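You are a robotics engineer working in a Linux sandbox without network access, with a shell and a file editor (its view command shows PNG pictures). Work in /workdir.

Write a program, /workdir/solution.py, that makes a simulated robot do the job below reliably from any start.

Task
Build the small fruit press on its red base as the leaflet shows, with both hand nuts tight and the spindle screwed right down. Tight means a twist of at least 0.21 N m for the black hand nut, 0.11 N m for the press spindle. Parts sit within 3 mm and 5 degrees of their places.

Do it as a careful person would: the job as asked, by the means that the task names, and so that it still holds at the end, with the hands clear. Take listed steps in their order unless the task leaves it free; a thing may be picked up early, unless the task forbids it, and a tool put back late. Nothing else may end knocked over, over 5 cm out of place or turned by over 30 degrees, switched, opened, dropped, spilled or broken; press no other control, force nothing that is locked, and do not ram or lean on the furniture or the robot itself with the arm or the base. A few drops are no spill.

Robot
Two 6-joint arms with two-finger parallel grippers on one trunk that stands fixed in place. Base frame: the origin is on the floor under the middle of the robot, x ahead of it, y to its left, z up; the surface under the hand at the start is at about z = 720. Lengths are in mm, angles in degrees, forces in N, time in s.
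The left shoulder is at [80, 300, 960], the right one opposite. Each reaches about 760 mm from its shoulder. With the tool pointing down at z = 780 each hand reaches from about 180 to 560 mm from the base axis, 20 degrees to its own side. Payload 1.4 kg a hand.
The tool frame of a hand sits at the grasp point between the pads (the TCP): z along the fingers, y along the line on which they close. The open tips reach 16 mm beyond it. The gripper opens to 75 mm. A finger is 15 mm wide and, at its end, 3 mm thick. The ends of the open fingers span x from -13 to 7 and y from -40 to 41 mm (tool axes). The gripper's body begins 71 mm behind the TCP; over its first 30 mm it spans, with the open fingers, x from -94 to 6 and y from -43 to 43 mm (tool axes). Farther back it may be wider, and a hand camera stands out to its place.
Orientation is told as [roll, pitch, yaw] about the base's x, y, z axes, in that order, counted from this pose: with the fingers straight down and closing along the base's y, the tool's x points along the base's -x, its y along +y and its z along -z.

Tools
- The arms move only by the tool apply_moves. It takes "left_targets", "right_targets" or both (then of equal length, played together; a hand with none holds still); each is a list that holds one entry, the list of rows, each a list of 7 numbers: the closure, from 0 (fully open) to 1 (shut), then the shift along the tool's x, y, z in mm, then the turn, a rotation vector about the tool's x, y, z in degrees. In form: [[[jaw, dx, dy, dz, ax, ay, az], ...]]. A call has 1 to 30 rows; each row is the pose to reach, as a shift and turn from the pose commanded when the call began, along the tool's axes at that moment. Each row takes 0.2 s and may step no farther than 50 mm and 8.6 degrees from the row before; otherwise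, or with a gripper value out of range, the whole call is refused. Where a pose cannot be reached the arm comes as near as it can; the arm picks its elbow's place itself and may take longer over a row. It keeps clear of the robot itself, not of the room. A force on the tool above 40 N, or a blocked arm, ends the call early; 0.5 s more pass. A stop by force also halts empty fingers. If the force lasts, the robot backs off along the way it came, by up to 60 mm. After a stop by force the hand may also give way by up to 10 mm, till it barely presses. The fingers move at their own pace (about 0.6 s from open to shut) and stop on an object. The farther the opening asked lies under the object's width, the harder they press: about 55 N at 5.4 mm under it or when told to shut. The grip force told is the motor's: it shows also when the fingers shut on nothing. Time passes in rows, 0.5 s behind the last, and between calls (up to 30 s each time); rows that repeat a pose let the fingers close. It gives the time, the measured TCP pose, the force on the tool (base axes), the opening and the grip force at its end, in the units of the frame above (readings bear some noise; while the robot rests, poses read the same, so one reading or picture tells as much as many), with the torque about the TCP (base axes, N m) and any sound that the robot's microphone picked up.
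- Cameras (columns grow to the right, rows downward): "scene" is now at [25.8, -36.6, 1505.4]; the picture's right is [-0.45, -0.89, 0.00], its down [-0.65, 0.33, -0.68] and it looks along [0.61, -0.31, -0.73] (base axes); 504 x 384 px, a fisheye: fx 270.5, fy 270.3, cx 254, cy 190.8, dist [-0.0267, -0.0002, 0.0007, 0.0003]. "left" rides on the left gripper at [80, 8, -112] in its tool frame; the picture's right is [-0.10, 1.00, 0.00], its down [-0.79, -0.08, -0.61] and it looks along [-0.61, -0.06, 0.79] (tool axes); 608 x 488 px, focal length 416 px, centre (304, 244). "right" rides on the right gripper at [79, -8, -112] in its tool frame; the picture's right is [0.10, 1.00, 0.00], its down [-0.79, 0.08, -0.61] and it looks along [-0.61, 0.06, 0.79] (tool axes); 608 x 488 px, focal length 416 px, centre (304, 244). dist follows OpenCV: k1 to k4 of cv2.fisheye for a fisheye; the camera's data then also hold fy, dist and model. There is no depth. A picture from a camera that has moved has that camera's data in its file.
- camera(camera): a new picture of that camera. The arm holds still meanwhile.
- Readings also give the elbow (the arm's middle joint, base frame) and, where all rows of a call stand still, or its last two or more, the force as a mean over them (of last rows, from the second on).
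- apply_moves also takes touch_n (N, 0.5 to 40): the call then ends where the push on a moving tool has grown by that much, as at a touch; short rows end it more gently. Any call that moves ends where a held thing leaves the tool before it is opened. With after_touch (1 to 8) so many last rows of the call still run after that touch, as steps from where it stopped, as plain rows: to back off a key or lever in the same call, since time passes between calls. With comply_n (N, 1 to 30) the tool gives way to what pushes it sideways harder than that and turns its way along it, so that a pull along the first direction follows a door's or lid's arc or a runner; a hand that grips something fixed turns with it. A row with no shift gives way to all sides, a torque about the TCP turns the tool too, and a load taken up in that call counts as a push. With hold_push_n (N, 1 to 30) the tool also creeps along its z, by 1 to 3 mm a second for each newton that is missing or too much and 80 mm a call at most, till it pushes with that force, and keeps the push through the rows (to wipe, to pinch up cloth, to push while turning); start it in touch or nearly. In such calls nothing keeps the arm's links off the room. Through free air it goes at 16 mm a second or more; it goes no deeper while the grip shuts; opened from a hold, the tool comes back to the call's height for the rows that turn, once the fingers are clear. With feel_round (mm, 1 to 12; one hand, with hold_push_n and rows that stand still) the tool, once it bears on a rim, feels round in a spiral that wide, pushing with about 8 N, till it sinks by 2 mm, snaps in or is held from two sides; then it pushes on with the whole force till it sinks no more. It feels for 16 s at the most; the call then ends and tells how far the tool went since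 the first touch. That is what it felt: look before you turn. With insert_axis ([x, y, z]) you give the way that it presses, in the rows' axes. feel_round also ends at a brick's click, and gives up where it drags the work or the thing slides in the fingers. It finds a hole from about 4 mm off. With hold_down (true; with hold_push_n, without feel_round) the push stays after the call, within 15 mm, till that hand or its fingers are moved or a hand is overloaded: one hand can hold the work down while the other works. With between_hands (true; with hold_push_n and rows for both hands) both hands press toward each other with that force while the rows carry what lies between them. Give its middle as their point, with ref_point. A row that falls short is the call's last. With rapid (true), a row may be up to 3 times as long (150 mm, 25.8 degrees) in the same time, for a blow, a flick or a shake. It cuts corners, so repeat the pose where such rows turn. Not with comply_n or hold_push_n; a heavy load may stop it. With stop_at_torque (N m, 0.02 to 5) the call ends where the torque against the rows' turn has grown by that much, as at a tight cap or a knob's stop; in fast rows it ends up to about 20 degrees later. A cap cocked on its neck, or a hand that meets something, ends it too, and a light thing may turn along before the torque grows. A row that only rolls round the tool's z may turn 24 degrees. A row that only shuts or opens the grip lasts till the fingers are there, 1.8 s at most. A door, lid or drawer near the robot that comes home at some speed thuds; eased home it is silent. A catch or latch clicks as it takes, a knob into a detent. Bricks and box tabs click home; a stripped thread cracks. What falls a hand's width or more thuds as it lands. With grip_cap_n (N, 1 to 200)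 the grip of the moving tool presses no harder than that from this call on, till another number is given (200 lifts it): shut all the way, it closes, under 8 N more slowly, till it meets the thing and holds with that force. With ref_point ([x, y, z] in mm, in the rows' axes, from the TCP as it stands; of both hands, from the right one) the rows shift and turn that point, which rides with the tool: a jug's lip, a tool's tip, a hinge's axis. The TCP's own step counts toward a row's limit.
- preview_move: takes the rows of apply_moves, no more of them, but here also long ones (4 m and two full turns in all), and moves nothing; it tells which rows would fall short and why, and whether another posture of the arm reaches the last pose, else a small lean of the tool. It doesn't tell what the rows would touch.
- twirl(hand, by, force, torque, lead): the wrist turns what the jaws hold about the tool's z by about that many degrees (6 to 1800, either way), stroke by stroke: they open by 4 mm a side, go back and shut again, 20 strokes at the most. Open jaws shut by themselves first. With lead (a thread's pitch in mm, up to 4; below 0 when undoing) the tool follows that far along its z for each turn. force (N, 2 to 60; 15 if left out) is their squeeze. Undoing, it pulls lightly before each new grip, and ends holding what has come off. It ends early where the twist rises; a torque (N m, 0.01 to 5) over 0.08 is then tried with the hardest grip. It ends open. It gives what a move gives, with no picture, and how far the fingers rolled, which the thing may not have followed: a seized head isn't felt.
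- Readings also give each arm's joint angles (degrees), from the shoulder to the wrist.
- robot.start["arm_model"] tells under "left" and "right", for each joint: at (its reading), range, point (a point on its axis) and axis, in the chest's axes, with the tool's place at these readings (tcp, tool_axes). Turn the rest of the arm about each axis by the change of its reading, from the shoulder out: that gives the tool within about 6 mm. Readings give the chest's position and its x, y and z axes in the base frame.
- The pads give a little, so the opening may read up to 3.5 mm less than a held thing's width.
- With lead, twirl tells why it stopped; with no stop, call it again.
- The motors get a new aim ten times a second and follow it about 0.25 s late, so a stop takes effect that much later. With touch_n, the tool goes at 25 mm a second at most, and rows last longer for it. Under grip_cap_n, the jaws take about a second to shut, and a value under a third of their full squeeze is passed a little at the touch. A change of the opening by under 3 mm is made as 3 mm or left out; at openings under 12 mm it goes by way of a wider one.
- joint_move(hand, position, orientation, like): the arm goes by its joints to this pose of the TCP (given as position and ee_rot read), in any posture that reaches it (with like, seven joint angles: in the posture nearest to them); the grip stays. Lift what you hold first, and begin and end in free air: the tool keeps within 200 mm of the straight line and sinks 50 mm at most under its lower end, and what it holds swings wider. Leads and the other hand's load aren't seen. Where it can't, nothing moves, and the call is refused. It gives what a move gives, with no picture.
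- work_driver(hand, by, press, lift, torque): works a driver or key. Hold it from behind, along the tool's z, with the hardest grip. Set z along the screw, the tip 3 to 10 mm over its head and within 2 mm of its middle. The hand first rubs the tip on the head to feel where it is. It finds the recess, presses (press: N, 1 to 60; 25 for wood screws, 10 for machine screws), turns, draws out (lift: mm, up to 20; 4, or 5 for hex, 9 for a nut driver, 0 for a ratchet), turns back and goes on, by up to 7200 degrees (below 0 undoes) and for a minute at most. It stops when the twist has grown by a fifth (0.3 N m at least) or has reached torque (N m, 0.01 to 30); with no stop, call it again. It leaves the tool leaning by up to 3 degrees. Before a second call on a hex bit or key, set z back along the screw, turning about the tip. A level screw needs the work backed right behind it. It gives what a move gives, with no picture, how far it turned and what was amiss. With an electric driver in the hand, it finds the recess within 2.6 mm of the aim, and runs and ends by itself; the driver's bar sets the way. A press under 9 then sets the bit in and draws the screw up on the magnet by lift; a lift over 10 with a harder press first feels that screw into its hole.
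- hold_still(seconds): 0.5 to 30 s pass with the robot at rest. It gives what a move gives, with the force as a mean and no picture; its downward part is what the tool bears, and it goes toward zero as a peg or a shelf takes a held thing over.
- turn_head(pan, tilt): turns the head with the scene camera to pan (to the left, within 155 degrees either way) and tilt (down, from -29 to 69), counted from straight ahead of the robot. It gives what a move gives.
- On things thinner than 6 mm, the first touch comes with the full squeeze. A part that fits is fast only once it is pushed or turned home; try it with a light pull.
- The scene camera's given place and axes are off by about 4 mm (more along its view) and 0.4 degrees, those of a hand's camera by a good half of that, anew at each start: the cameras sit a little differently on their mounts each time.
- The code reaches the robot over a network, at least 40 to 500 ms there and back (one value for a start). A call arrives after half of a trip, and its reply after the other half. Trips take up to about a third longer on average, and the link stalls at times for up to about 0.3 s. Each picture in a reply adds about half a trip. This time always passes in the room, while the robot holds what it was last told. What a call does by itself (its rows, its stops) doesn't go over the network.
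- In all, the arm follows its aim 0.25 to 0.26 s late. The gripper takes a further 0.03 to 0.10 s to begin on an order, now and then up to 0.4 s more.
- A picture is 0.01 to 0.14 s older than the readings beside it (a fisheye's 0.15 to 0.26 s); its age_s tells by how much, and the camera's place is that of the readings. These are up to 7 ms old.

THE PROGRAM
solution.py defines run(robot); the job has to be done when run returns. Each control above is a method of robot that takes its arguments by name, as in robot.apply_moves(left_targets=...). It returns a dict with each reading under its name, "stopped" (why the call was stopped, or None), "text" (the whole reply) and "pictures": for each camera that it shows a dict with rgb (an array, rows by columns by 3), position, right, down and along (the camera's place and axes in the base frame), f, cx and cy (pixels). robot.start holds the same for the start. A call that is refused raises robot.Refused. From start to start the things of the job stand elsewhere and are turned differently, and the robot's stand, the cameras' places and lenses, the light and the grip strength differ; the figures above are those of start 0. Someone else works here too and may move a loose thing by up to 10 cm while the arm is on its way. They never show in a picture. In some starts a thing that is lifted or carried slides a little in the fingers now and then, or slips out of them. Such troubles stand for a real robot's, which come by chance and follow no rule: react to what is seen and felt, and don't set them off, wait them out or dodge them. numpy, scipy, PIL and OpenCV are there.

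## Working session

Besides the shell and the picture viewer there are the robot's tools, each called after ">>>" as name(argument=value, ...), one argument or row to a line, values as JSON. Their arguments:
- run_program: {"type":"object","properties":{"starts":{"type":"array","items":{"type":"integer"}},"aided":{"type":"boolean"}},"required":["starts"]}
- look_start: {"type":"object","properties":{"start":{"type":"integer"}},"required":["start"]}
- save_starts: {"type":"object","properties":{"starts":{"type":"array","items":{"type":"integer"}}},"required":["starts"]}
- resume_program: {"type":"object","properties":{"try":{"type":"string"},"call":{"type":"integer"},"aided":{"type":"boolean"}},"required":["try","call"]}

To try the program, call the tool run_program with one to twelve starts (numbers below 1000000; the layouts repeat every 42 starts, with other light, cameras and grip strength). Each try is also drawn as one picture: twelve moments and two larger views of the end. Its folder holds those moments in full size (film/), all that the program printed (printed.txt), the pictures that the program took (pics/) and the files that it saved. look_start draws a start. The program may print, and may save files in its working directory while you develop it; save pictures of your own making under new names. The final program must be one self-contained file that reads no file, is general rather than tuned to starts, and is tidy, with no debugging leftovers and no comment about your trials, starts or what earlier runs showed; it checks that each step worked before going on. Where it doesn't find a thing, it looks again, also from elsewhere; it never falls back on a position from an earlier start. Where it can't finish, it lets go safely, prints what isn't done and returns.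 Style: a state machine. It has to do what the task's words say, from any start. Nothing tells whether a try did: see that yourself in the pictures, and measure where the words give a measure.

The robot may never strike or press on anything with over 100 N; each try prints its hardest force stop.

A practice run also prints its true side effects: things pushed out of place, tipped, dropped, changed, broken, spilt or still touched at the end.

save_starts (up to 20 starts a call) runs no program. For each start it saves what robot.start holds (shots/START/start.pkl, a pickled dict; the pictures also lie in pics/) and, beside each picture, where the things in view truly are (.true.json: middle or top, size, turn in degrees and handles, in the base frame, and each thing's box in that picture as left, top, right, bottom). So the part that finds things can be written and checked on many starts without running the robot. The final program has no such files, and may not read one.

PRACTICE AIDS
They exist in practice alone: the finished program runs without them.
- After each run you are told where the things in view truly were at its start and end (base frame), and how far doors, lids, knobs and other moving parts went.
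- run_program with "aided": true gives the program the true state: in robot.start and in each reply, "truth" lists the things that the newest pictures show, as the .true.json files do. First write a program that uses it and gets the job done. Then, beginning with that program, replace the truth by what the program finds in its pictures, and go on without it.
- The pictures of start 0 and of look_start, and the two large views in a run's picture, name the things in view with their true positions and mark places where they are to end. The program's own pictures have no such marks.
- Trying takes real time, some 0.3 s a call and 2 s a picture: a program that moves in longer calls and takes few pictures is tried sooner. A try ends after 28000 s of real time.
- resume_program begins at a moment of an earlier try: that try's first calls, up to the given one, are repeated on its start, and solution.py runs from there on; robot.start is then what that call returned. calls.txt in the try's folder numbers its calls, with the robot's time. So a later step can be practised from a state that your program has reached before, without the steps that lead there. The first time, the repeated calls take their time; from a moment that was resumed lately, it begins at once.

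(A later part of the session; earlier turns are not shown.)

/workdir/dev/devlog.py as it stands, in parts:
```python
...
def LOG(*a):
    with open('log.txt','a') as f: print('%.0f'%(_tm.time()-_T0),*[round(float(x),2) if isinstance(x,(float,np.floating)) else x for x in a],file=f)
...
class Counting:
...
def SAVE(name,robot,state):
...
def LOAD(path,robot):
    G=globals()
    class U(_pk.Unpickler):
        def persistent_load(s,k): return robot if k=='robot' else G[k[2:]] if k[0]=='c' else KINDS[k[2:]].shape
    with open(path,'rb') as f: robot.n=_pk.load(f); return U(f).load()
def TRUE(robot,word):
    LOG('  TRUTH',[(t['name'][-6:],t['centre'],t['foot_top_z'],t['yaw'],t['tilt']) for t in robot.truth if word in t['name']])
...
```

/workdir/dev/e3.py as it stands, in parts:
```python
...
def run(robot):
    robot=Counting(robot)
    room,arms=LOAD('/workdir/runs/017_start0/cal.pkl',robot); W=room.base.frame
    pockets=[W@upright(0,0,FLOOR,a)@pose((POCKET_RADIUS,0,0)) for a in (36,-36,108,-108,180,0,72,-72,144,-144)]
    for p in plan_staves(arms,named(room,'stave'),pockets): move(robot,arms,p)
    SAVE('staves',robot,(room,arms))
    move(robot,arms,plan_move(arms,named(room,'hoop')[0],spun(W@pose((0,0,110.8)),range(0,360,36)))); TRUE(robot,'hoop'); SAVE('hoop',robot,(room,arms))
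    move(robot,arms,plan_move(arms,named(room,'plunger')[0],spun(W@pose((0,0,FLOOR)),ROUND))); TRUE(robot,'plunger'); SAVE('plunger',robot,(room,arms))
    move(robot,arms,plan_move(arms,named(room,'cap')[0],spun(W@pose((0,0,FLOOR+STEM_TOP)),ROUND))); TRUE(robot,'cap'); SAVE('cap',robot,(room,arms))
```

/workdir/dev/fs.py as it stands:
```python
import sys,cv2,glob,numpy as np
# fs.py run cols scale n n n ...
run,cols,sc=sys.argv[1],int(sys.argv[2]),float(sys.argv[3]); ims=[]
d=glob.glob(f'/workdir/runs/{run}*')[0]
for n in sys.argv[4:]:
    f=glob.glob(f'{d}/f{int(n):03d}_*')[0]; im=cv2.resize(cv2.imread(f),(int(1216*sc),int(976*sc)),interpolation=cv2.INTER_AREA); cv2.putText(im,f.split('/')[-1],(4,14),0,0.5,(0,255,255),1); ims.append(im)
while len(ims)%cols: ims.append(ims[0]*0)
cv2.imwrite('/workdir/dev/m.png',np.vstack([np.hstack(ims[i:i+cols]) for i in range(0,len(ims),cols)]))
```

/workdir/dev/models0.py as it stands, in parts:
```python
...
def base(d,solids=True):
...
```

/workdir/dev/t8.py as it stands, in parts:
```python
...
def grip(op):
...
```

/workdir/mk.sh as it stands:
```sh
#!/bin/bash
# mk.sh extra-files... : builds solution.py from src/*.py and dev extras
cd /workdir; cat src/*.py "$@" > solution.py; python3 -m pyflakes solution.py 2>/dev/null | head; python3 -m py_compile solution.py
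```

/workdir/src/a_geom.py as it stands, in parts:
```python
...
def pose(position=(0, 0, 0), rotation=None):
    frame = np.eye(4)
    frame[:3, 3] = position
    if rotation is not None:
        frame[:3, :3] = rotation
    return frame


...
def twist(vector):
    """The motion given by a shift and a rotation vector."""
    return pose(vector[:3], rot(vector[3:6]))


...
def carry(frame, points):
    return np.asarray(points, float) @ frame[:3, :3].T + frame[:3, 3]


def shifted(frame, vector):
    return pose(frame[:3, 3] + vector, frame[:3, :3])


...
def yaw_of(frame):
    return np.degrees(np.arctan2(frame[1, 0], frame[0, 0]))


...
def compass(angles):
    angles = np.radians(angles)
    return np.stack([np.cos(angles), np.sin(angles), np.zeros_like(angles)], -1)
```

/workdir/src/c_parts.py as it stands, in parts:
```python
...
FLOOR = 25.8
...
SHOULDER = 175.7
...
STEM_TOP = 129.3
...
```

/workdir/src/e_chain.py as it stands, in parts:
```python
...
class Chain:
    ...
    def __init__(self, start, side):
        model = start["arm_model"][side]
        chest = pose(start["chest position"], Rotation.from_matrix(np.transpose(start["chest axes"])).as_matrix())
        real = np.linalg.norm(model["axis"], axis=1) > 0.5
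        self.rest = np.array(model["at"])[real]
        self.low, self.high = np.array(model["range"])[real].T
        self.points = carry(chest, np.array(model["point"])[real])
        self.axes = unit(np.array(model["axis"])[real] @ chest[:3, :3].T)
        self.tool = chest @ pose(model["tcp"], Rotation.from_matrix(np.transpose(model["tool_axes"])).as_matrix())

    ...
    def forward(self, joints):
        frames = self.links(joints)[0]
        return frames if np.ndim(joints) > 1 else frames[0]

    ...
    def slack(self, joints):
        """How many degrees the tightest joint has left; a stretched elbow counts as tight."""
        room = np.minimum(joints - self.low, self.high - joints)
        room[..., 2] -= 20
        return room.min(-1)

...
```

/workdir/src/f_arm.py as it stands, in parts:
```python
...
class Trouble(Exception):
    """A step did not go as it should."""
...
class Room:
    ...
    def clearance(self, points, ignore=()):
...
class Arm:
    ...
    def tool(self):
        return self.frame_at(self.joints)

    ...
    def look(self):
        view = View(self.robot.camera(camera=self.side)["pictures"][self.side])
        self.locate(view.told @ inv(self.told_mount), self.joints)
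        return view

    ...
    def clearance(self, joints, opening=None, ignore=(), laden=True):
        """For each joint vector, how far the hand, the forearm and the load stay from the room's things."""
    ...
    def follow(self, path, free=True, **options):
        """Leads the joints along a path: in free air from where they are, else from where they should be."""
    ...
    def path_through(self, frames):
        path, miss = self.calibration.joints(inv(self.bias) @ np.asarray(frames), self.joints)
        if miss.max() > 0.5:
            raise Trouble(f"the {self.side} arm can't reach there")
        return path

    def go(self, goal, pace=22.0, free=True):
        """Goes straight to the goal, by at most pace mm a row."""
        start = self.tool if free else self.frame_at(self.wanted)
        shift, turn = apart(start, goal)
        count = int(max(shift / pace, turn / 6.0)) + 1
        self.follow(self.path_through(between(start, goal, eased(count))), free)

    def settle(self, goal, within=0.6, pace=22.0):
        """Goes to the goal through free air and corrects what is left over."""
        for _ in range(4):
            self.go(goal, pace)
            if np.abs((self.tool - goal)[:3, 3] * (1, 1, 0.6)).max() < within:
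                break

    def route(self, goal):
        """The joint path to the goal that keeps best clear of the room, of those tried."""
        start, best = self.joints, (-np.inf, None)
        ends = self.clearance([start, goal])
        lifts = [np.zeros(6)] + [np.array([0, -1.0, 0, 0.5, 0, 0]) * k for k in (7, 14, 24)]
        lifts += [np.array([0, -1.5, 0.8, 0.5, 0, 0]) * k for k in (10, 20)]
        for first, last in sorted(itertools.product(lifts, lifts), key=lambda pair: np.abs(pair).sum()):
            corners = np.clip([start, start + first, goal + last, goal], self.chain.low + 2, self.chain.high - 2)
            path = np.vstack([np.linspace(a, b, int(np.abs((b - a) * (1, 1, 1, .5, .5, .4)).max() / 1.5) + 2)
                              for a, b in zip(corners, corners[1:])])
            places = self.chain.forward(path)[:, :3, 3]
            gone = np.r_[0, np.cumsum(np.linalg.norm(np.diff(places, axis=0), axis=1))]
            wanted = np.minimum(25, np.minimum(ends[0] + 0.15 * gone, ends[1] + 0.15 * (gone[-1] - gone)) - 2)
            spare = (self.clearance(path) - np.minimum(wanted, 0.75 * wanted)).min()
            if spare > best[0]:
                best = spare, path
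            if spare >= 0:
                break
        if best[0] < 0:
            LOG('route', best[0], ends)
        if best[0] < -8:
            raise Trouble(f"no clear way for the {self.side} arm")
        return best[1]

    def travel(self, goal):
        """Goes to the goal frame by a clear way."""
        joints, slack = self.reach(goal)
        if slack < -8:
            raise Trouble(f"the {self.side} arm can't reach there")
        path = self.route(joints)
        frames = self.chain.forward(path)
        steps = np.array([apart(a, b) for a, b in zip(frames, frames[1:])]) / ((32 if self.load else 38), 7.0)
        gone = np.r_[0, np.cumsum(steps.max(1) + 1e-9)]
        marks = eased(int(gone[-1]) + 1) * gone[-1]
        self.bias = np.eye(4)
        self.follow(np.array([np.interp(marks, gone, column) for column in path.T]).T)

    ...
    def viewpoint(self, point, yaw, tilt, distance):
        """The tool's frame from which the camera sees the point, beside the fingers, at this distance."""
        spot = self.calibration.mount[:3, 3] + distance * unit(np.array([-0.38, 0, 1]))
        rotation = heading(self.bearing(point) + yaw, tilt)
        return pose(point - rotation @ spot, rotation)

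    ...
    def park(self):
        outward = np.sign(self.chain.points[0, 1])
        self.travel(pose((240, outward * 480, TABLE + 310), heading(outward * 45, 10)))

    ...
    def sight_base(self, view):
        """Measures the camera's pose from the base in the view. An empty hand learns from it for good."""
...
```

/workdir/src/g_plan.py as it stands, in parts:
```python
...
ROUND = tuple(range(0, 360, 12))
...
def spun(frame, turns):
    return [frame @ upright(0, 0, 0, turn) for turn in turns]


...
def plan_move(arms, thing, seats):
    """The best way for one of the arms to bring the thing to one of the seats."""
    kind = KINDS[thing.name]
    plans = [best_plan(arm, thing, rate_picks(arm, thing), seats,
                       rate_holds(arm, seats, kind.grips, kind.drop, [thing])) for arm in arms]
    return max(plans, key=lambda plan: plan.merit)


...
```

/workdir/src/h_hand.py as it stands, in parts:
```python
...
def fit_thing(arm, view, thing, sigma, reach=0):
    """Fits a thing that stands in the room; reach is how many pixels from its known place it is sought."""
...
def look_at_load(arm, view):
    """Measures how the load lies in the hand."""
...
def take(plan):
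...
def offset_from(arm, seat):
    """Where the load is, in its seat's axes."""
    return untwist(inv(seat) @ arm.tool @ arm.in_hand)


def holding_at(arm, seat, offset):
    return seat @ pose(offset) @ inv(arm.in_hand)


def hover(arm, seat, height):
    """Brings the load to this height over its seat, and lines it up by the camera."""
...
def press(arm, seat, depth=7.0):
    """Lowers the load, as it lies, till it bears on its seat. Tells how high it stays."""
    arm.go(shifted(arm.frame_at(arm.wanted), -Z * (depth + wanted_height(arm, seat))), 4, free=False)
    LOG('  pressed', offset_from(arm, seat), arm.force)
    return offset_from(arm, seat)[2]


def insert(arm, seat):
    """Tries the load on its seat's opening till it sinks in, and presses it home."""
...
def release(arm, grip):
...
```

View /workdir/dev/m.png

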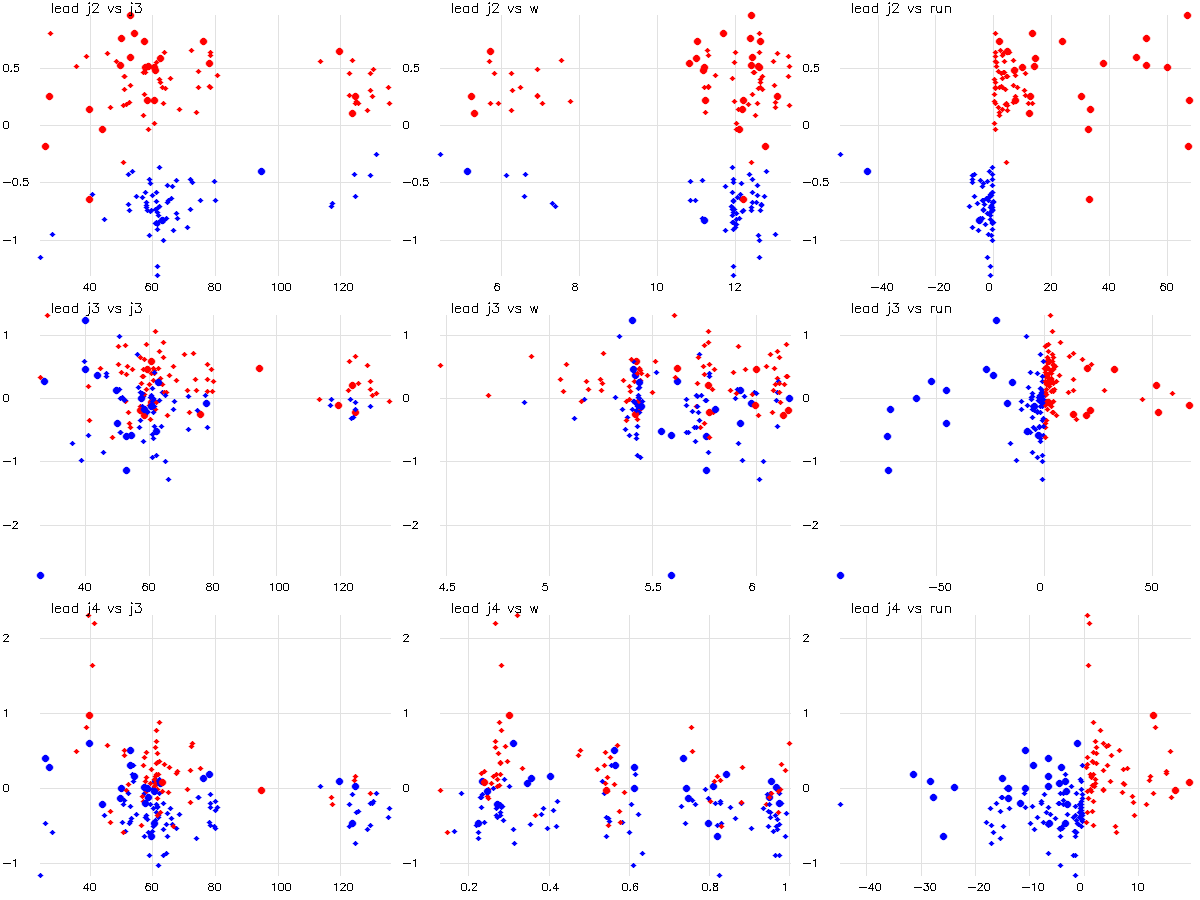

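```bash
cd /workdir; python3 - <<'E'
p='src/e_chain.py'; s=open(p).read()
s=s.replace('''        self.low, self.high = np.array(model["range"])[real].T''','''        self.low, self.high = (np.array(model["range"])[real] + (1, -1)).T''')
s=s.replace('''        room = np.minimum(joints - self.low, self.high - joints)
        room[..., 2] -= 20
        return room.min(-1)''','''        return (np.minimum(joints - self.low, self.high - joints) - (3, 3, 20, 3, 3, 3)).min(-1)''')
open(p,'w').write(s)
p='src/f_arm.py'; s=open(p).read()
s=s.replace("if miss.max() > 0.5:","if miss.max() > 10:")
s=s.replace("self.chain.low + 2, self.chain.high - 2)","self.chain.low + 4, self.chain.high - 4)")
open(p,'w').write(s)
E
sed -i "s/room,arms=LOAD('\/workdir\/runs\/017_start0\/cal.pkl',robot);/room,arms=LOAD('\/workdir\/runs\/017_start0\/cal.pkl',robot); [(setattr(a.chain,'low',a.chain.low+1),setattr(a.chain,'high',a.chain.high-1)) for a in arms];/" dev/e3.py; ./mk.sh dev/devlog.py dev/e3.py
```

```text
(no output)
```

>>> resume_program(
  try="017_start0",
  call=48,
  aided=true,
)

```text
start 0: the program crashed; ended at 660 s after 286 calls; force stops 0; side effects: none; picture: runs/021_start0/film.png
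truly, at the start (base frame, mm): brass thrust cap middle [391.0, 213.0, 733.0], turned -81.0 degrees; oak stave middle [388.0, 108.0, 778.0], turned 3.0 degrees; oak stave middle [431.0, 110.0, 778.0], turned 3.0 degrees; iron hoop middle [404.0, -368.0, 730.0], turned -100.0 degrees; oak stave middle [474.0, 112.0, 778.0], turned 3.0 degrees; oak stave middle [517.0, 114.0, 778.0], turned 3.0 degrees; wooden plunger middle [575.0, -355.0, 789.0], turned -92.0 degrees; oak stave middle [383.0, -233.0, 778.0], turned 1.0 degrees; oak stave middle [426.0, -232.0, 778.0], turned 1.0 degrees; oak stave middle [560.0, 116.0, 778.0], turned 3.0 degrees; oak stave middle [469.0, -231.0, 778.0], turned 1.0 degrees; oak stave middle [512.0, -230.0, 778.0], turned 1.0 degrees; oak stave middle [340.0, -234.0, 778.0], turned 1.0 degrees; red crossbar middle [316.0, -37.0, 729.0], turned -95.0 degrees; black hand nut middle [452.0, 211.0, 736.0], turned -81.0 degrees; black hand nut middle [505.0, 244.0, 736.0], turned -81.0 degrees
truly, at the end (base frame, mm): brass thrust cap middle [391.0, 213.0, 733.0], turned -81.0 degrees; oak stave middle [423.0, -20.0, 796.0], turned -36.0 degrees; oak stave middle [495.0, 3.0, 796.0], turned 71.0 degrees; iron hoop middle [477.0, -58.0, 838.0], turned -10.0 degrees; oak stave middle [455.0, 3.0, 796.0], turned 108.0 degrees; oak stave middle [424.0, -96.0, 796.0], turned 36.0 degrees; wooden plunger middle [476.0, -57.0, 815.0], turned -48.0 degrees; oak stave middle [539.0, -58.0, 796.0], turned 0.0 degrees; oak stave middle [526.0, -95.0, 796.0], turned -36.0 degrees; oak stave middle [411.0, -58.0, 796.0], turned 1.0 degrees; oak stave middle [526.0, -20.0, 796.0], turned 36.0 degrees; oak stave middle [456.0, -119.0, 796.0],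 turned 72.0 degrees; oak stave middle [495.0, -119.0, 796.0], turned -72.0 degrees; red crossbar middle [316.0, -37.0, 729.0], turned -95.0 degrees; black hand nut middle [452.0, 211.0, 736.0], turned -81.0 degrees; black hand nut middle [505.0, 244.0, 736.0], turned -81.0 degrees
Traceback (most recent call last):
  File "solution.py", line 1387, in run
    move(robot,arms,plan_move(arms,named(room,'cap')[0],spun(W@pose((0,0,FLOOR+STEM_TOP)),ROUND))); TRUE(robot,'cap'); SAVE('cap',robot,(room,arms))
    ~~~~^^^^^^^^^^^^^^^^^^^^^^^^^^^^^^^^^^^^^^^^^^^^^^^^^^^^^^^^^^^^^^^^^^^^^^^^^^^^^^^^^^^^^^^^^^
  File "solution.py", line 1376, in move
    take(p); hover(a,p.seat,KINDS[p.thing.name].rim+6); (insert_stave if p.thing.name=='stave' else insert)(a,p.seat)
    ~~~~^^^
  File "solution.py", line 1179, in take
    arm.travel(backs[((slack > 2) & (arm.clearance(joints) > 8)).argmax()])
    ~~~~~~~~~~^^^^^^^^^^^^^^^^^^^^^^^^^^^^^^^^^^^^^^^^^^^^^^^^^^^^^^^^^^^^^
  File "solution.py", line 950, in travel
    path = self.route(joints)
  File "solution.py", line 942, in route
    raise Trouble(f"no clear way for the {self.side} arm")
<run_path>.Trouble: no clear way for the left arm
```

```bash
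cd /workdir; grep -E "MOVE|rock|pressed|STOP|route|TEXT|CHECK|TRUTH|peck" runs/021_start0/log.txt | cut -c1-130; sed -n '/MOVE hoop/,$p' runs/021_start0/log.txt | cut -c1-160
```

```text
6 MOVE stave right 12.66 31 25 [ 469. -231.  728.] [526.26 -21.03 745.8 ] t 0
55   rock 0 [ 0.57 -1.79 21.68 -0.41 -0.5  -0.13] [-5.3 -1.1  5.7]
68   rock 1 [ 0.23  0.76  8.33  0.1  -0.09  0.03] [ 7.5  4.8 -1.2]
71   pressed [ 0.17  0.34  0.69  0.01 -0.18  0.01] [-0.3 -1.4  4.2]
76 MOVE stave right 11.6 31 30 [ 426. -232.  728.] [526.26 -96.97 745.8 ] t 157.9
123   rock 0 [-0.21 -0.02  7.44 -0.24  0.13  0.01] [ 4.4  3.  -0.8]
127   pressed [ 0.   -0.46  0.   -0.25  0.03  0.04] [1.5 0.5 5.1]
133 MOVE stave right 3.61 31 40 [474. 112. 728.] [454.04   2.44 745.8 ] t 196.7
184   rock 0 [ 0.02  0.78  7.71 -0.04 -0.16  0.17] [-8.2 -3.1  0.8]
188   pressed [ 1.95  0.28  2.05 -0.23 -0.66  0.18] [5.7 0.5 3.5]
194 MOVE stave right 13.18 31 5 [ 512. -230.  728.] [ 454.04 -120.44  745.8 ] t 237.2
197 route -2.75 [ 6.56 27.09]
244   rock 0 [-0.33  0.47  6.57 -0.12 -0.09 -0.07] [-3.6 -1.4 -1.1]
247   pressed [-0.12 -0.23  0.22 -0.21 -0.08 -0.03] [1.7 0.8 4.9]
253 MOVE stave left 12.2 31 25 [560. 116. 728.] [409.4 -59.  745.8] t 280.3
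312   rock 0 [ 0.12  0.2   7.94 -0.13 -0.09  0.15] [-2.4  3.6 -1.1]
316   pressed [ 0.2  -0.37 -0.2  -0.12 -0.19  0.05] [ 1.1 -1.7  4.8]
322 MOVE stave right 1.45 31 25 [ 383. -233.  728.] [538.6 -59.  745.8] t 328.9
372   rock 0 [ 0.03 -0.06  8.44 -0.22  0.11  0.1 ] [ 8.4  5.1 -0.1]
375   pressed [-0.49  0.24  0.36 -0.13  0.21  0.14] [1.8 1.1 4.3]
381 MOVE stave right -1.69 31 30 [431. 110. 728.] [493.96   2.44 745.8 ] t 373.9
425   rock 0 [ 0.99 -1.15 21.46 -0.36 -0.54 -0.35] [ 0.1 -0.2  6.1]
438   rock 1 [ 0.55  0.77 10.23  0.8  -0.63 -0.41] [ 8.3  4.1 -0.5]
441   pressed [ 0.82  1.51  7.29  0.88 -0.73 -0.46] [-0.1 -2.3  5.8]
447 MOVE stave right 6.43 12 10 [ 340. -234.  728.] [ 493.96 -120.44  745.8 ] t 420.9
498   rock 0 [ 0.64 -1.2   7.14 -0.58  0.01 -0.03] [5.2 2.  1. ]
501   pressed [-0.43 -0.88  0.45 -0.28 -0.1   0.06] [-3.9 -2.8  4. ]
506 MOVE stave right 9.02 12 20 [388. 108. 728.] [421.74 -21.03 745.8 ] t 462.4
547   rock 0 [ 1.12  3.12 23.45  0.85 -0.16 -0.44] [4.1 3.7 5. ]
559   rock 1 [ 0.14  2.29 22.46  0.97 -0.21 -0.23] [-3.9 -3.5  5.6]
571   rock 2 [ 0.74 -2.08  6.49 -0.48 -0.11 -0.4 ] [0.8 1.6 0.1]
574   pressed [ 0.84 -2.1   1.33 -0.3  -0.19 -0.19] [-0.4  0.3  6.6]
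580 MOVE stave left 8.03 12 25 [517. 114. 728.] [421.74 -96.97 745.8 ] t 515.2
635   rock 0 [-0.07 -1.1   8.83 -0.32  0.04  0.06] [ 6.9 -8.   0.1]
638   pressed [ 0.88 -1.31  0.38 -0.21 -0.22  0.03] [0.2 0.2 3.2]
644 CHECKPOINT staves call 284 t 563.1
645 MOVE hoop right 15.28 16 5 [ 404. -368.  720.] [474.  -59.  830.8] t 563.1
703   peck [0. 0.] [0. 0.] [0.12 0.7  6.15 0.04 0.07 0.16] [ 0.6  0.7 -2. ]
707   pressed [ 1.07 -0.92  0.44 -0.35 -0.12  0.1 ] [2.3 2.  2.4]
712   TRUTH [('n hoop', [477.0, -58.0, 838.0], [828.0, 849.0], -10.0, 0)]
712 CHECKPOINT hoop call 309 t 610.0
713 MOVE plunger right 4.89 28 20 [ 575. -355.  720.] [474.  -59.  745.8] t 610.0
760   peck [0. 0.] [0. 0.] [-1.31 -0.   16.7   0.04  0.22 -0.17] [ 0.8  0.3 -0.3]
764   pressed [-0.06  0.03  1.85  0.04  0.13 -0.19] [1.7 1.5 5.8]
768   TRUTH [('lunger', [476.0, -57.0, 815.0], [746.0, 885.0], -48.0, 0)]
768 CHECKPOINT plunger call 332 t 652.8
769 MOVE cap left 16.71 30 25 [391. 213. 726.] [474.  -59.  875.1] t 652.8
777 route -8.42 [45. 45.]
645 MOVE hoop right 15.28 16 5 [ 404. -368.  720.] [474.  -59.  830.8] t 563.1
656   fit hoop [-1.45 -4.06  1.97 -0.32 -0.01 -0.01] [83] [0.95]
      -> f055
660   fit hoop [ 0.3  -0.83 -0.31 -0.09  0.1   0.  ] [68] [0.88]
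      -> f056
662   grasp err [-0.22  0.4  -1.14 -0.02 -0.12  0.03]
664   opening 14.4
668   lifted [ 418.29 -304.18  772.87] 14.4 [ 1.5 -1.2 -4.5]
683   load hoop [-3.64  0.29  0.09 -0.11 -0.48 -0.12] [53] [0.84] sd [0.37 0.13 0.5  0.19 0.26 0.25] op 14.4
      -> f057
683   base right [-0.84 -0.17 -0.72 -0.    0.09  0.26] [94] [0.93]
683   hover 95.0 [ 4.36  6.59 86.77  2.17 -0.23  0.48]
697   load hoop [-3.64  0.29  0.06 -0.12 -0.48 -0.11] [55] [0.87] sd [0.38 0.13 0.51 0.19 0.27 0.25] op 14.4
      -> f058
698   base right [-0.07 -0.1   0.49 -0.06  0.06 -0.14] [123] [0.88]
698   hover 25 [-1.57  1.62 22.07  0.4   0.34  0.28]
703   peck [0. 0.] [0. 0.] [0.12 0.7  6.15 0.04 0.07 0.16] [ 0.6  0.7 -2. ]
707   pressed [ 1.07 -0.92  0.44 -0.35 -0.12  0.1 ] [2.3 2.  2.4]
712   base right [ 0.52  0.47  0.02 -0.06  0.12 -0.12] [112] [0.92]
712   fit hoop [ 0.11 -0.87 -0.59  0.1  -0.06  0.  ] [74] [0.9]
      -> f059
712   TRUTH [('n hoop', [477.0, -58.0, 838.0], [828.0, 849.0], -10.0, 0)]
712 CHECKPOINT hoop call 309 t 610.0
713 MOVE plunger right 4.89 28 20 [ 575. -355.  720.] [474.  -59.  745.8] t 610.0
721   fit plunger [-0.45 -5.43  1.5  -0.29 -0.1  -0.  ] [103] [0.94]
      -> f060
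724   fit plunger [-0.16  0.38 -0.11  0.07  0.02 -0.  ] [116] [0.92]
      -> f061
725   grasp err [-0.83 -0.56  0.56 -0.04  0.23 -0.2 ]
727   opening 27.0
730   lifted [ 569.24 -359.57  869.8 ] 27.0 [ 3.8 -0.2 -1.3]
743   load plunger [ 0.64 -0.04 -1.29 -0.17  0.5   0.04] [96] [0.81] sd [0.3  0.1  0.41 0.11 0.14 0.24] op 26.8
      -> f062
743   base right [-0.26 -0.26 -0.22  0.06 -0.01  0.  ] [48] [0.87]
743   hover 135.0 [ -3.04   0.99 133.24   0.3    0.88   0.47]
756   load plunger [ 1.07  0.07 -1.4  -0.12  0.21  0.03] [104] [0.87] sd [0.32 0.1  0.39 0.11 0.15 0.24] op 27.0
      -> f063
756   base right [-0.44  0.65  0.01 -0.02 -0.01  0.03] [33] [0.82]
756   hover 35 [-0.11 -0.65 33.81 -0.15 -0.23  0.07]
760   peck [0. 0.] [0. 0.] [-1.31 -0.   16.7   0.04  0.22 -0.17] [ 0.8  0.3 -0.3]
764   pressed [-0.06  0.03  1.85  0.04  0.13 -0.19] [1.7 1.5 5.8]
768   base right [ 0.48 -0.23  0.18 -0.05  0.1   0.01] [66] [0.77]
768   fit plunger [-0.45  0.41  2.92  0.09 -0.12  0.  ] [112] [0.9]
      -> f064
768   TRUTH [('lunger', [476.0, -57.0, 815.0], [746.0, 885.0], -48.0, 0)]
768 CHECKPOINT plunger call 332 t 652.8
769 MOVE cap left 16.71 30 25 [391. 213. 726.] [474.  -59.  875.1] t 652.8
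777 route -8.42 [45. 45.]
```

View /workdir/runs/021_start0/film.png

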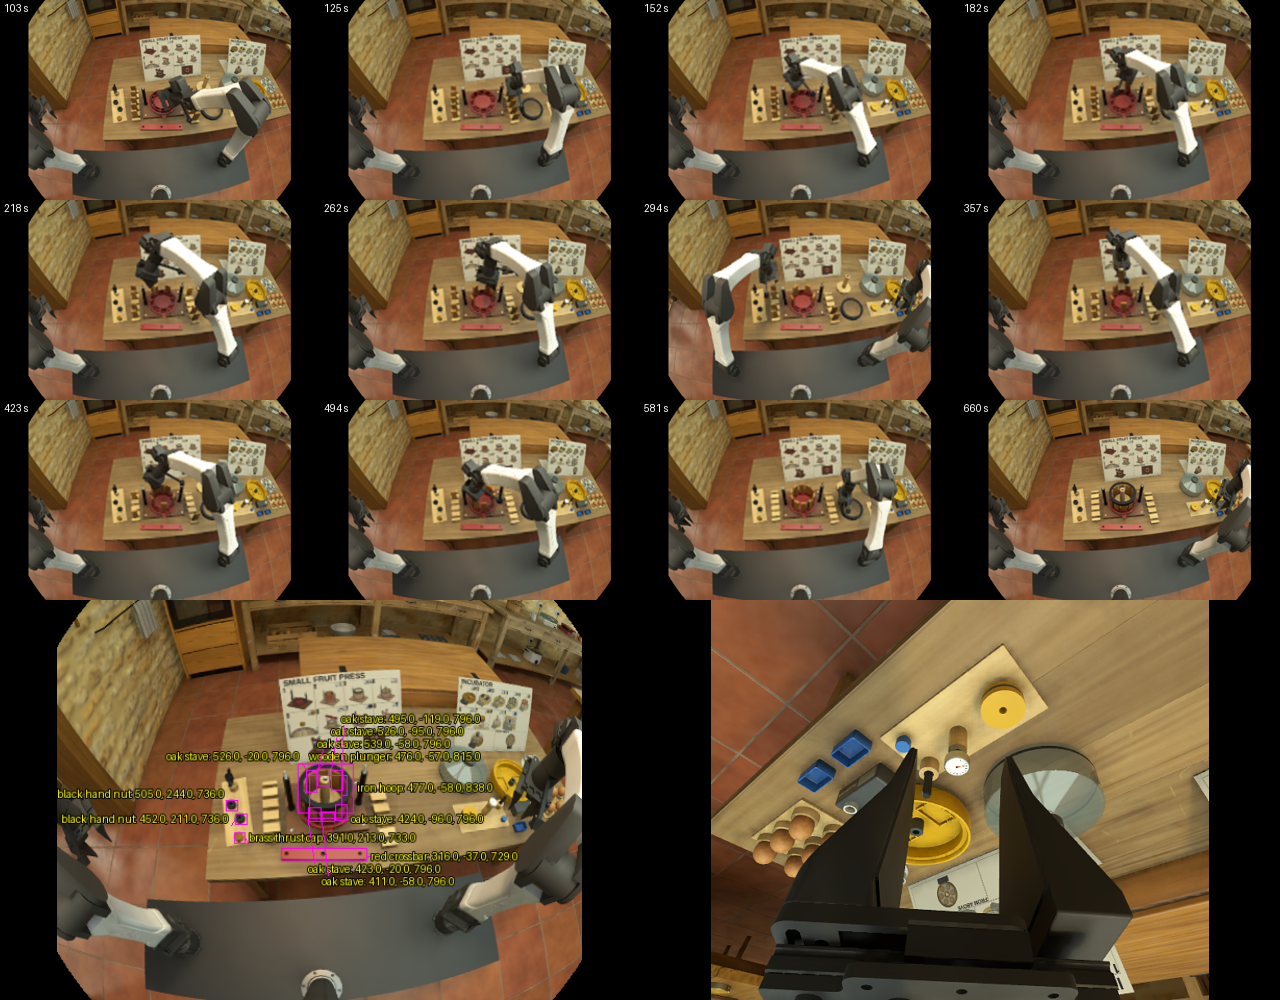

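```bash
cd /workdir; python3 - <<'E'
p='src/f_arm.py'; s=open(p).read()
a=s.index('    def route(self, goal):'); b=s.index('    def travel(self, goal):')
s=s[:a]+'''    def route(self, goal):
        """A joint path to the goal by two corners, which are moved about till it keeps clear of the room."""
        start = self.joints
        ends = self.clearance([start, goal])

        def rated(detour):
            corners = [start, *np.clip(detour + (start, goal), self.chain.low + 4, self.chain.high - 4), goal]
            path = np.vstack([np.linspace(a, b, int(np.abs((b - a) * (1, 1, 1, .5, .5, .4)).max() / 1.5) + 2)
                              for a, b in zip(corners, corners[1:])])
            places = self.chain.forward(path)[:, :3, 3]
            gone = np.r_[0, np.cumsum(np.linalg.norm(np.diff(places, axis=0), axis=1))]
            wanted = np.minimum(25, np.minimum(ends[0] + 0.15 * gone, ends[1] + 0.15 * (gone[-1] - gone)) - 2)
            return (self.clearance(path) - np.minimum(wanted, 0.75 * wanted)).min(), detour, path

        lifts = [np.array([0, -1.0, 0, 0.5, 0, 0]) * k for k in (0, 7, 14, 24)] + [np.array([0, -22, 12, 8, 0, 0.0])]
        detours = sorted(map(np.array, itertools.product(lifts, lifts)), key=lambda pair: np.abs(pair).sum())
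        best, dice = rated(detours[0]), np.random.default_rng(0)
        for turn in range(1, 150):
            if best[0] >= 0:
                break
            nudge = dice.normal(0, dice.choice((3, 10)), (2, 6)) * (dice.random((2, 1)) < 0.7)
            best = max(best, rated(detours[turn] if turn < len(detours) else best[1] + nudge), key=lambda way: way[0])
        LOG('  route', turn, best[0], ends)
        if best[0] < -8:
            raise Trouble(f"no clear way for the {self.side} arm")
        return best[2]

'''+s[b:]
open(p,'w').write(s)
E
ls runs/021_start0/pics | tail -22; python3 dev/fs.py 021 3 0.4 57 58 59 62 63 64
```

```text
327_left.json
327_left.png
332_right.json
332_right.png
334_right.json
334_right.png
341_right.json
341_right.png
347_right.json
347_right.png
353_right.json
353_right.png
357_right.json
357_right.png
359_right.json
359_right.png
365_right.json
365_right.png
371_right.json
371_right.png
378_right.json
378_right.png
```

View /workdir/dev/m.png

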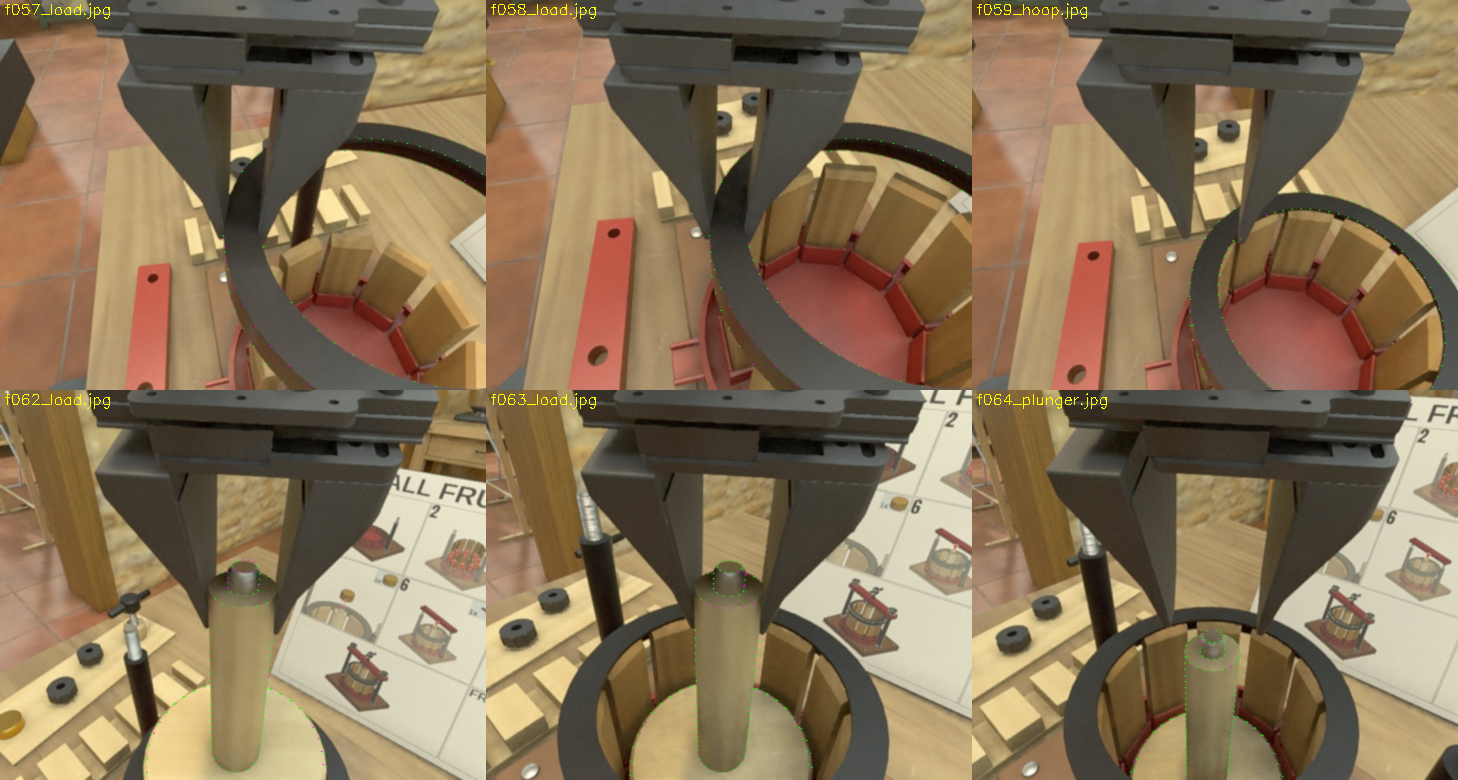

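```bash
cd /workdir; python3 - <<'E'
import cv2,numpy as np
def c(f,x,y,w=45,h=45):
    im=cv2.imread(f)[::-1,::-1]; return cv2.resize((255*(im[y-h:y+h,x-w:x+w]/255)**0.7).astype('u1'),None,fx=5,fy=5,interpolation=cv2.INTER_CUBIC)
d='runs/021_start0/pics/'
cv2.imwrite('dev/m.png',np.hstack([c(d+'371_right.png',128,155),c(d+'371_right.png',60,285),c(d+'365_right.png',160,290)]))
E
cat start0/pics/000_scene.json | head -c 600; ls /workdir/*.png /workdir/dev/*.png
```

```text
{"position": [25.8, -36.6, 1505.4], "right": [-0.4543, -0.8908, 0.0], "down": [-0.6507, 0.3318, -0.683], "along": [0.6084, -0.3103, -0.7304], "f": 270.5, "cx": 254.0, "cy": 190.8, "fy": 270.3, "dist": [-0.0267, -0.0002, 0.0007, 0.0003], "model": "fisheye", "age_s": 0.176}/workdir/dev/m.png
/workdir/dev/m2.pngls: cannot access '/workdir/*.png': No such file or directory
```

View /workdir/dev/m.png

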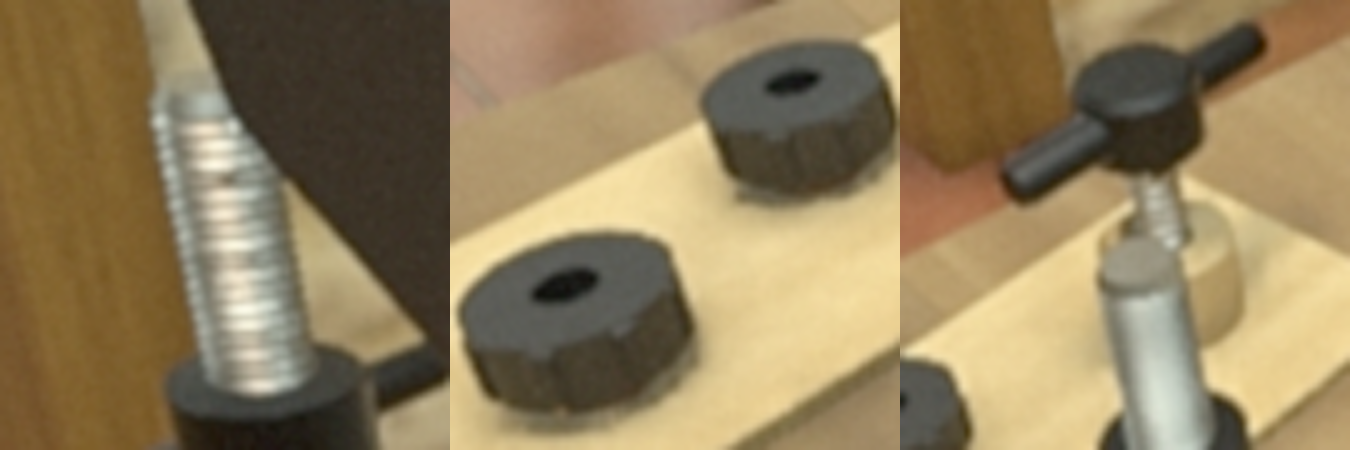

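```bash
cd /workdir; cat > dev/e6.py <<'E'
def named(room,n): return [t for t in room.things if t.name==n]
def begin(robot,arms,p):
    a=p.arm; LOG('MOVE',p.thing.name,a.side,p.merit,p.grip.width,p.grip.tilt,p.thing.frame[:3,3],p.seat[:3,3],yaw_of(p.seat),'t',robot.t)
    for b in arms:
        if b is not a and abs(b.tool[1,3])<450: b.park()
    take(p); return a
def end(robot,p):
    a=p.arm; release(a,p.grip); p.thing.frame=p.seat; v=a.look(); a.sight_base(v); fit=fit_thing(a,v,p.thing,[2,2,3,2,2,2],10); TRUE(robot,p.thing.name)
def wiggle(arm,seat,rim,push,radii):
    for r in radii:
        ring=[holding_at(arm,seat,r*compass(a)+(rim-push)*Z) for a in np.arange(0,361,45.)] if r else [holding_at(arm,seat,(0,0,z)) for z in np.linspace(rim+4,rim-push,8)]
        arm.follow(arm.path_through(ring),False); e=offset_from(arm,seat); LOG('  wiggle',r,e,arm.force,arm.moment)
        if e[2]<rim-6: return True
def run(robot):
    robot=Counting(robot)
    room,arms=LOAD('/workdir/runs/021_start0/plunger.pkl',robot); W=room.base.frame; pl=named(room,'plunger')[0]
    p=plan_move(arms,named(room,'cap')[0],spun(W@pose((0,0,FLOOR+STEM_TOP)),ROUND)); a=begin(robot,arms,p)
    hover(a,p.seat,18)
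    v=a.look(); f=fit_thing(a,v,pl,[2,2,1,.3,.3,.01]); p.seat=shifted(p.seat,carry(pl.frame@twist(f.x),STEM_TOP*Z)-p.seat[:3,3]); LOG(p.seat[:3,3])
    insert(a,p.seat); end(robot,p); SAVE('cap',robot,(room,arms))
    p=plan_move(arms,named(room,'crossbar')[0],spun(W@pose((0,0,SHOULDER)),(90,-90))); a=begin(robot,arms,p)
    hover(a,p.seat,34)
    b=[x for x in arms if x is not a][0]
    try:
        b.travel(b.viewpoint(carry(W,(0,50,180)),-10,35,260)); v=b.look(); b.sight_base(v); p.thing.frame=a.tool@a.in_hand
        f=fit_thing(b,v,p.thing,[2,2,2,1,1,1]); b.park()
    except Trouble as e: LOG(e)
    a.settle(holding_at(a,p.seat,33*Z)); LOG(offset_from(a,p.seat))
    if wiggle(a,p.seat,26.4,14,(0,2,3,4,5,6,7,8)):
        a.go(holding_at(a,p.seat,(0,0,5)),4,False); LOG(offset_from(a,p.seat)); press(a,p.seat); look_at_load(a,a.look())
        end(robot,p); SAVE('bar',robot,(room,arms))
    else: look_at_load(a,a.look())
E
./mk.sh dev/devlog.py dev/e6.py; grep -n -A3 "^3[78][0-9]" runs/021_start0/calls.txt | tail -8 | cut -c1-120
```

```text
(no output)
```

```bash
cd /workdir; wc -l runs/021_start0/calls.txt; head -3 runs/021_start0/calls.txt | cut -c1-150; tail -8 runs/021_start0/calls.txt | cut -c1-150; grep -n "^ *4[789]" runs/021_start0/calls.txt | cut -c1-100
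```

```text
334 runs/021_start0/calls.txt
1 1.4 s turn_head
2 4.1 s apply_moves
3 7.2 s apply_moves
327 644.6 s apply_moves
328 646.7 s apply_moves
329 649.1 s apply_moves
330 650.5 s apply_moves
331 652.8 s apply_moves
332 653.1 s camera
333 658.7 s apply_moves
334 660.1 s apply_moves
47:47 103.0 s camera
48:48 108.3 s apply_moves
49:49 112.2 s apply_moves
```

>>> resume_program(
  try="021_start0",
  call=332,
  aided=true,
)

```text
start 0: the program ran to its end; ended at 756 s after 56 calls; force stops 0; side effects: none; picture: runs/022_start0/film.png
truly, at the start (base frame, mm): brass thrust cap middle [391.0, 213.0, 733.0], turned -81.0 degrees; oak stave middle [388.0, 108.0, 778.0], turned 3.0 degrees; oak stave middle [431.0, 110.0, 778.0], turned 3.0 degrees; iron hoop middle [404.0, -368.0, 730.0], turned -100.0 degrees; oak stave middle [474.0, 112.0, 778.0], turned 3.0 degrees; oak stave middle [517.0, 114.0, 778.0], turned 3.0 degrees; wooden plunger middle [575.0, -355.0, 789.0], turned -92.0 degrees; oak stave middle [383.0, -233.0, 778.0], turned 1.0 degrees; oak stave middle [426.0, -232.0, 778.0], turned 1.0 degrees; oak stave middle [560.0, 116.0, 778.0], turned 3.0 degrees; oak stave middle [469.0, -231.0, 778.0], turned 1.0 degrees; oak stave middle [512.0, -230.0, 778.0], turned 1.0 degrees; oak stave middle [340.0, -234.0, 778.0], turned 1.0 degrees; red crossbar middle [316.0, -37.0, 729.0], turned -95.0 degrees; black hand nut middle [452.0, 211.0, 736.0], turned -81.0 degrees; black hand nut middle [505.0, 244.0, 736.0], turned -81.0 degrees
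truly, at the end (base frame, mm): brass thrust cap middle [476.0, -57.0, 883.0], turned -108.0 degrees; oak stave middle [423.0, -20.0, 796.0], turned -36.0 degrees; oak stave middle [495.0, 3.0, 796.0], turned 72.0 degrees; iron hoop middle [477.0, -57.0, 838.0], turned -10.0 degrees; oak stave middle [423.0, -96.0, 796.0], turned 36.0 degrees; wooden plunger middle [476.0, -57.0, 815.0], turned -48.0 degrees; oak stave middle [539.0, -58.0, 796.0], turned 0.0 degrees; oak stave middle [527.0, -95.0, 796.0], turned -36.0 degrees; oak stave middle [411.0, -58.0, 796.0], turned 1.0 degrees; oak stave middle [526.0, -21.0, 796.0], turned 36.0 degrees; oak stave middle [455.0, -119.0, 796.0], turned 72.0 degrees; oak stave middle [495.0, -119.0, 796.0], turned -72.0 degrees; red crossbar middle [476.0, -59.0, 904.0], turned -90.0 degrees; black hand nut middle [452.0, 211.0, 736.0], turned -81.0 degrees; black hand nut middle [505.0, 244.0, 736.0], turned -81.0 degrees; press spindle middle [577.0, 243.0, 763.0], turned -81.0 degrees
```

```bash
cd /workdir; cut -c1-170 runs/022_start0/log.txt | grep -v -- '->'; ls runs/022_start0/f0*; python3 dev/fs.py 022 3 0.4 4 5 6 10 11 12
```

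```text
674 MOVE cap left 16.71 30 25 [391. 213. 726.] [474.  -59.  875.1] -36.0 t 0
674   route 3 5.53 [16.14 45.  ]
681   route 27 6.35 [45. 45.]
687   fit cap [-3.08  1.5  -0.13 -0.03  0.06  0.  ] [58] [0.98]
690   fit cap [ 0.7  -0.71  0.18  0.08  0.14  0.  ] [56] [0.95]
693   grasp err [-1.16 -0.52 -0.11  0.   -0.07 -0.17]
695   opening 28.7
698   lifted [384.37 214.02 785.81] 28.7 [ 1.1  0.9 -1.1]
700   route 15 2.26 [33.23 22.57]
711   load cap [-0.27  0.07 -0.62 -0.01  0.1   0.  ] [37] [0.97] sd [0.38 0.15 0.68 0.28 0.55 0.25] op 28.7
711   base left [ 0.92  0.67 -0.51  0.14  0.09 -0.02] [57] [0.78]
711   hover 44.0 [ 0.07  0.11 45.14 -0.    0.08 -0.2 ]
719   load cap [-0.12  0.06 -0.86 -0.02  0.26  0.  ] [37] [0.97] sd [0.38 0.15 0.69 0.28 0.54 0.25] op 28.7
720   base left [-0.48 -0.64  1.23 -0.08  0.03  0.01] [68] [0.76]
720   hover 24 [-0.1  -1.13 21.32  0.08  0.6  -0.12]
721   fit plunger [ 1.43  1.43  1.51  0.    0.01 -0.  ] [69] [0.83]
721 [474.34 -57.   876.61]
728   peck [0. 0.] [0. 0.] [-0.65 -0.38  3.57  0.16  0.18 -0.11] [ 2.7 -1.9  0.7]
731   pressed [-0.18  0.09 -0.47  0.09 -0.11 -0.06] [-4.2  2.9  0.9]
736   base left [ 0.01  0.46 -0.41  0.1   0.    0.02] [69] [0.84]
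736   fit cap [-0.21 -0.64  0.83 -0.17  0.21 -0.  ] [55] [0.93]
736   TRUTH [('st cap', [476.0, -57.0, 883.0], [876.0, 890.0], -108.0, 0)]
736 CHECKPOINT cap call 356 t 697.2
736 MOVE crossbar right 12.61 34 30 [316. -37. 720.] [474.  -59.  895.7] 90.0 t 697.2
736   route 3 10.96 [29.71 45.  ]
745   route 2 3.55 [45.   33.37]
751   fit crossbar [-0.01  3.55 -0.09  0.03 -0.05 -0.07] [101] [1.]
754   fit crossbar [ 0.74  0.14 -0.72 -0.04 -0.03 -0.06] [105] [0.98]
756   grasp err [ 0.56  0.74  0.03 -0.06  0.23  0.22]
758   opening 33.8
762   lifted [303.5  -48.34 760.53] 33.8 [ 0.1  0.1 -4.9]
764   route 15 5.92 [17.67 33.6 ]
774   load crossbar [ 0.28  0.09 -0.55  0.02  0.23  0.02] [89] [0.96] sd [0.38 0.06 0.38 0.24 0.09 0.14] op 33.8
774   base right [0. 0. 0. 0. 0. 0.] [0] [0.]
774   hover 60.0 [-4.31 -1.56 51.02  0.76  1.27 -0.03]
783   load crossbar [ 0.33  0.1  -0.62  0.03  0.24  0.03] [91] [0.98] sd [0.38 0.06 0.38 0.24 0.09 0.14] op 33.8
783   base right [0. 0. 0. 0. 0. 0.] [0] [0.]
783   hover 40 [ 0.49  0.05 39.22  0.16  0.3   0.06]
783   route 1 14.69 [45. 45.]
791   base left [ 0.54  0.45 -0.27  0.03  0.12 -0.01] [98] [0.88]
791   fit crossbar [-1.68 -0.8  -0.93  0.43  0.46 -0.41] [116] [0.95]
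791   route 1 9.16 [28.22 45.  ]
804 [ 0.25 -0.04 32.6   0.02 -0.07 -0.09]
808   wiggle 0 [ 0.03 -0.01 14.15  0.04 -0.06 -0.18] [ 1.9  1.1 -2.4] [0.   0.03 0.04]
810 [ 0.19  0.29  3.35  0.06 -0.16 -0.05]
814   pressed [ 0.37  0.08  0.52 -0.5  -0.46 -0.15] [-2.  -1.5 -0.2]
815   load crossbar [ 0.22  0.12 -0.53  0.03  0.66  0.02] [70] [0.96] sd [0.39 0.07 0.4  0.25 0.16 0.15] op 33.8
820   base right [-0.52  0.75  0.02 -0.12 -0.07 -0.01] [8] [0.8]
820   fit crossbar [-1.   -0.44  0.08  0.2  -0.27  0.04] [81] [0.99]
820   TRUTH [('ossbar', [476.0, -59.0, 904.0], [895.0, 913.0], -90.0, 0)]
820 CHECKPOINT bar call 388 t 755.4
runs/022_start0/f001_cap.jpg
runs/022_start0/f002_cap.jpg
runs/022_start0/f003_load.jpg
runs/022_start0/f004_load.jpg
runs/022_start0/f005_plunger.jpg
runs/022_start0/f006_cap.jpg
runs/022_start0/f007_crossbar.jpg
runs/022_start0/f008_crossbar.jpg
runs/022_start0/f009_load.jpg
runs/022_start0/f010_load.jpg
runs/022_start0/f011_crossbar.jpg
runs/022_start0/f012_load.jpg
runs/022_start0/f013_crossbar.jpg
```

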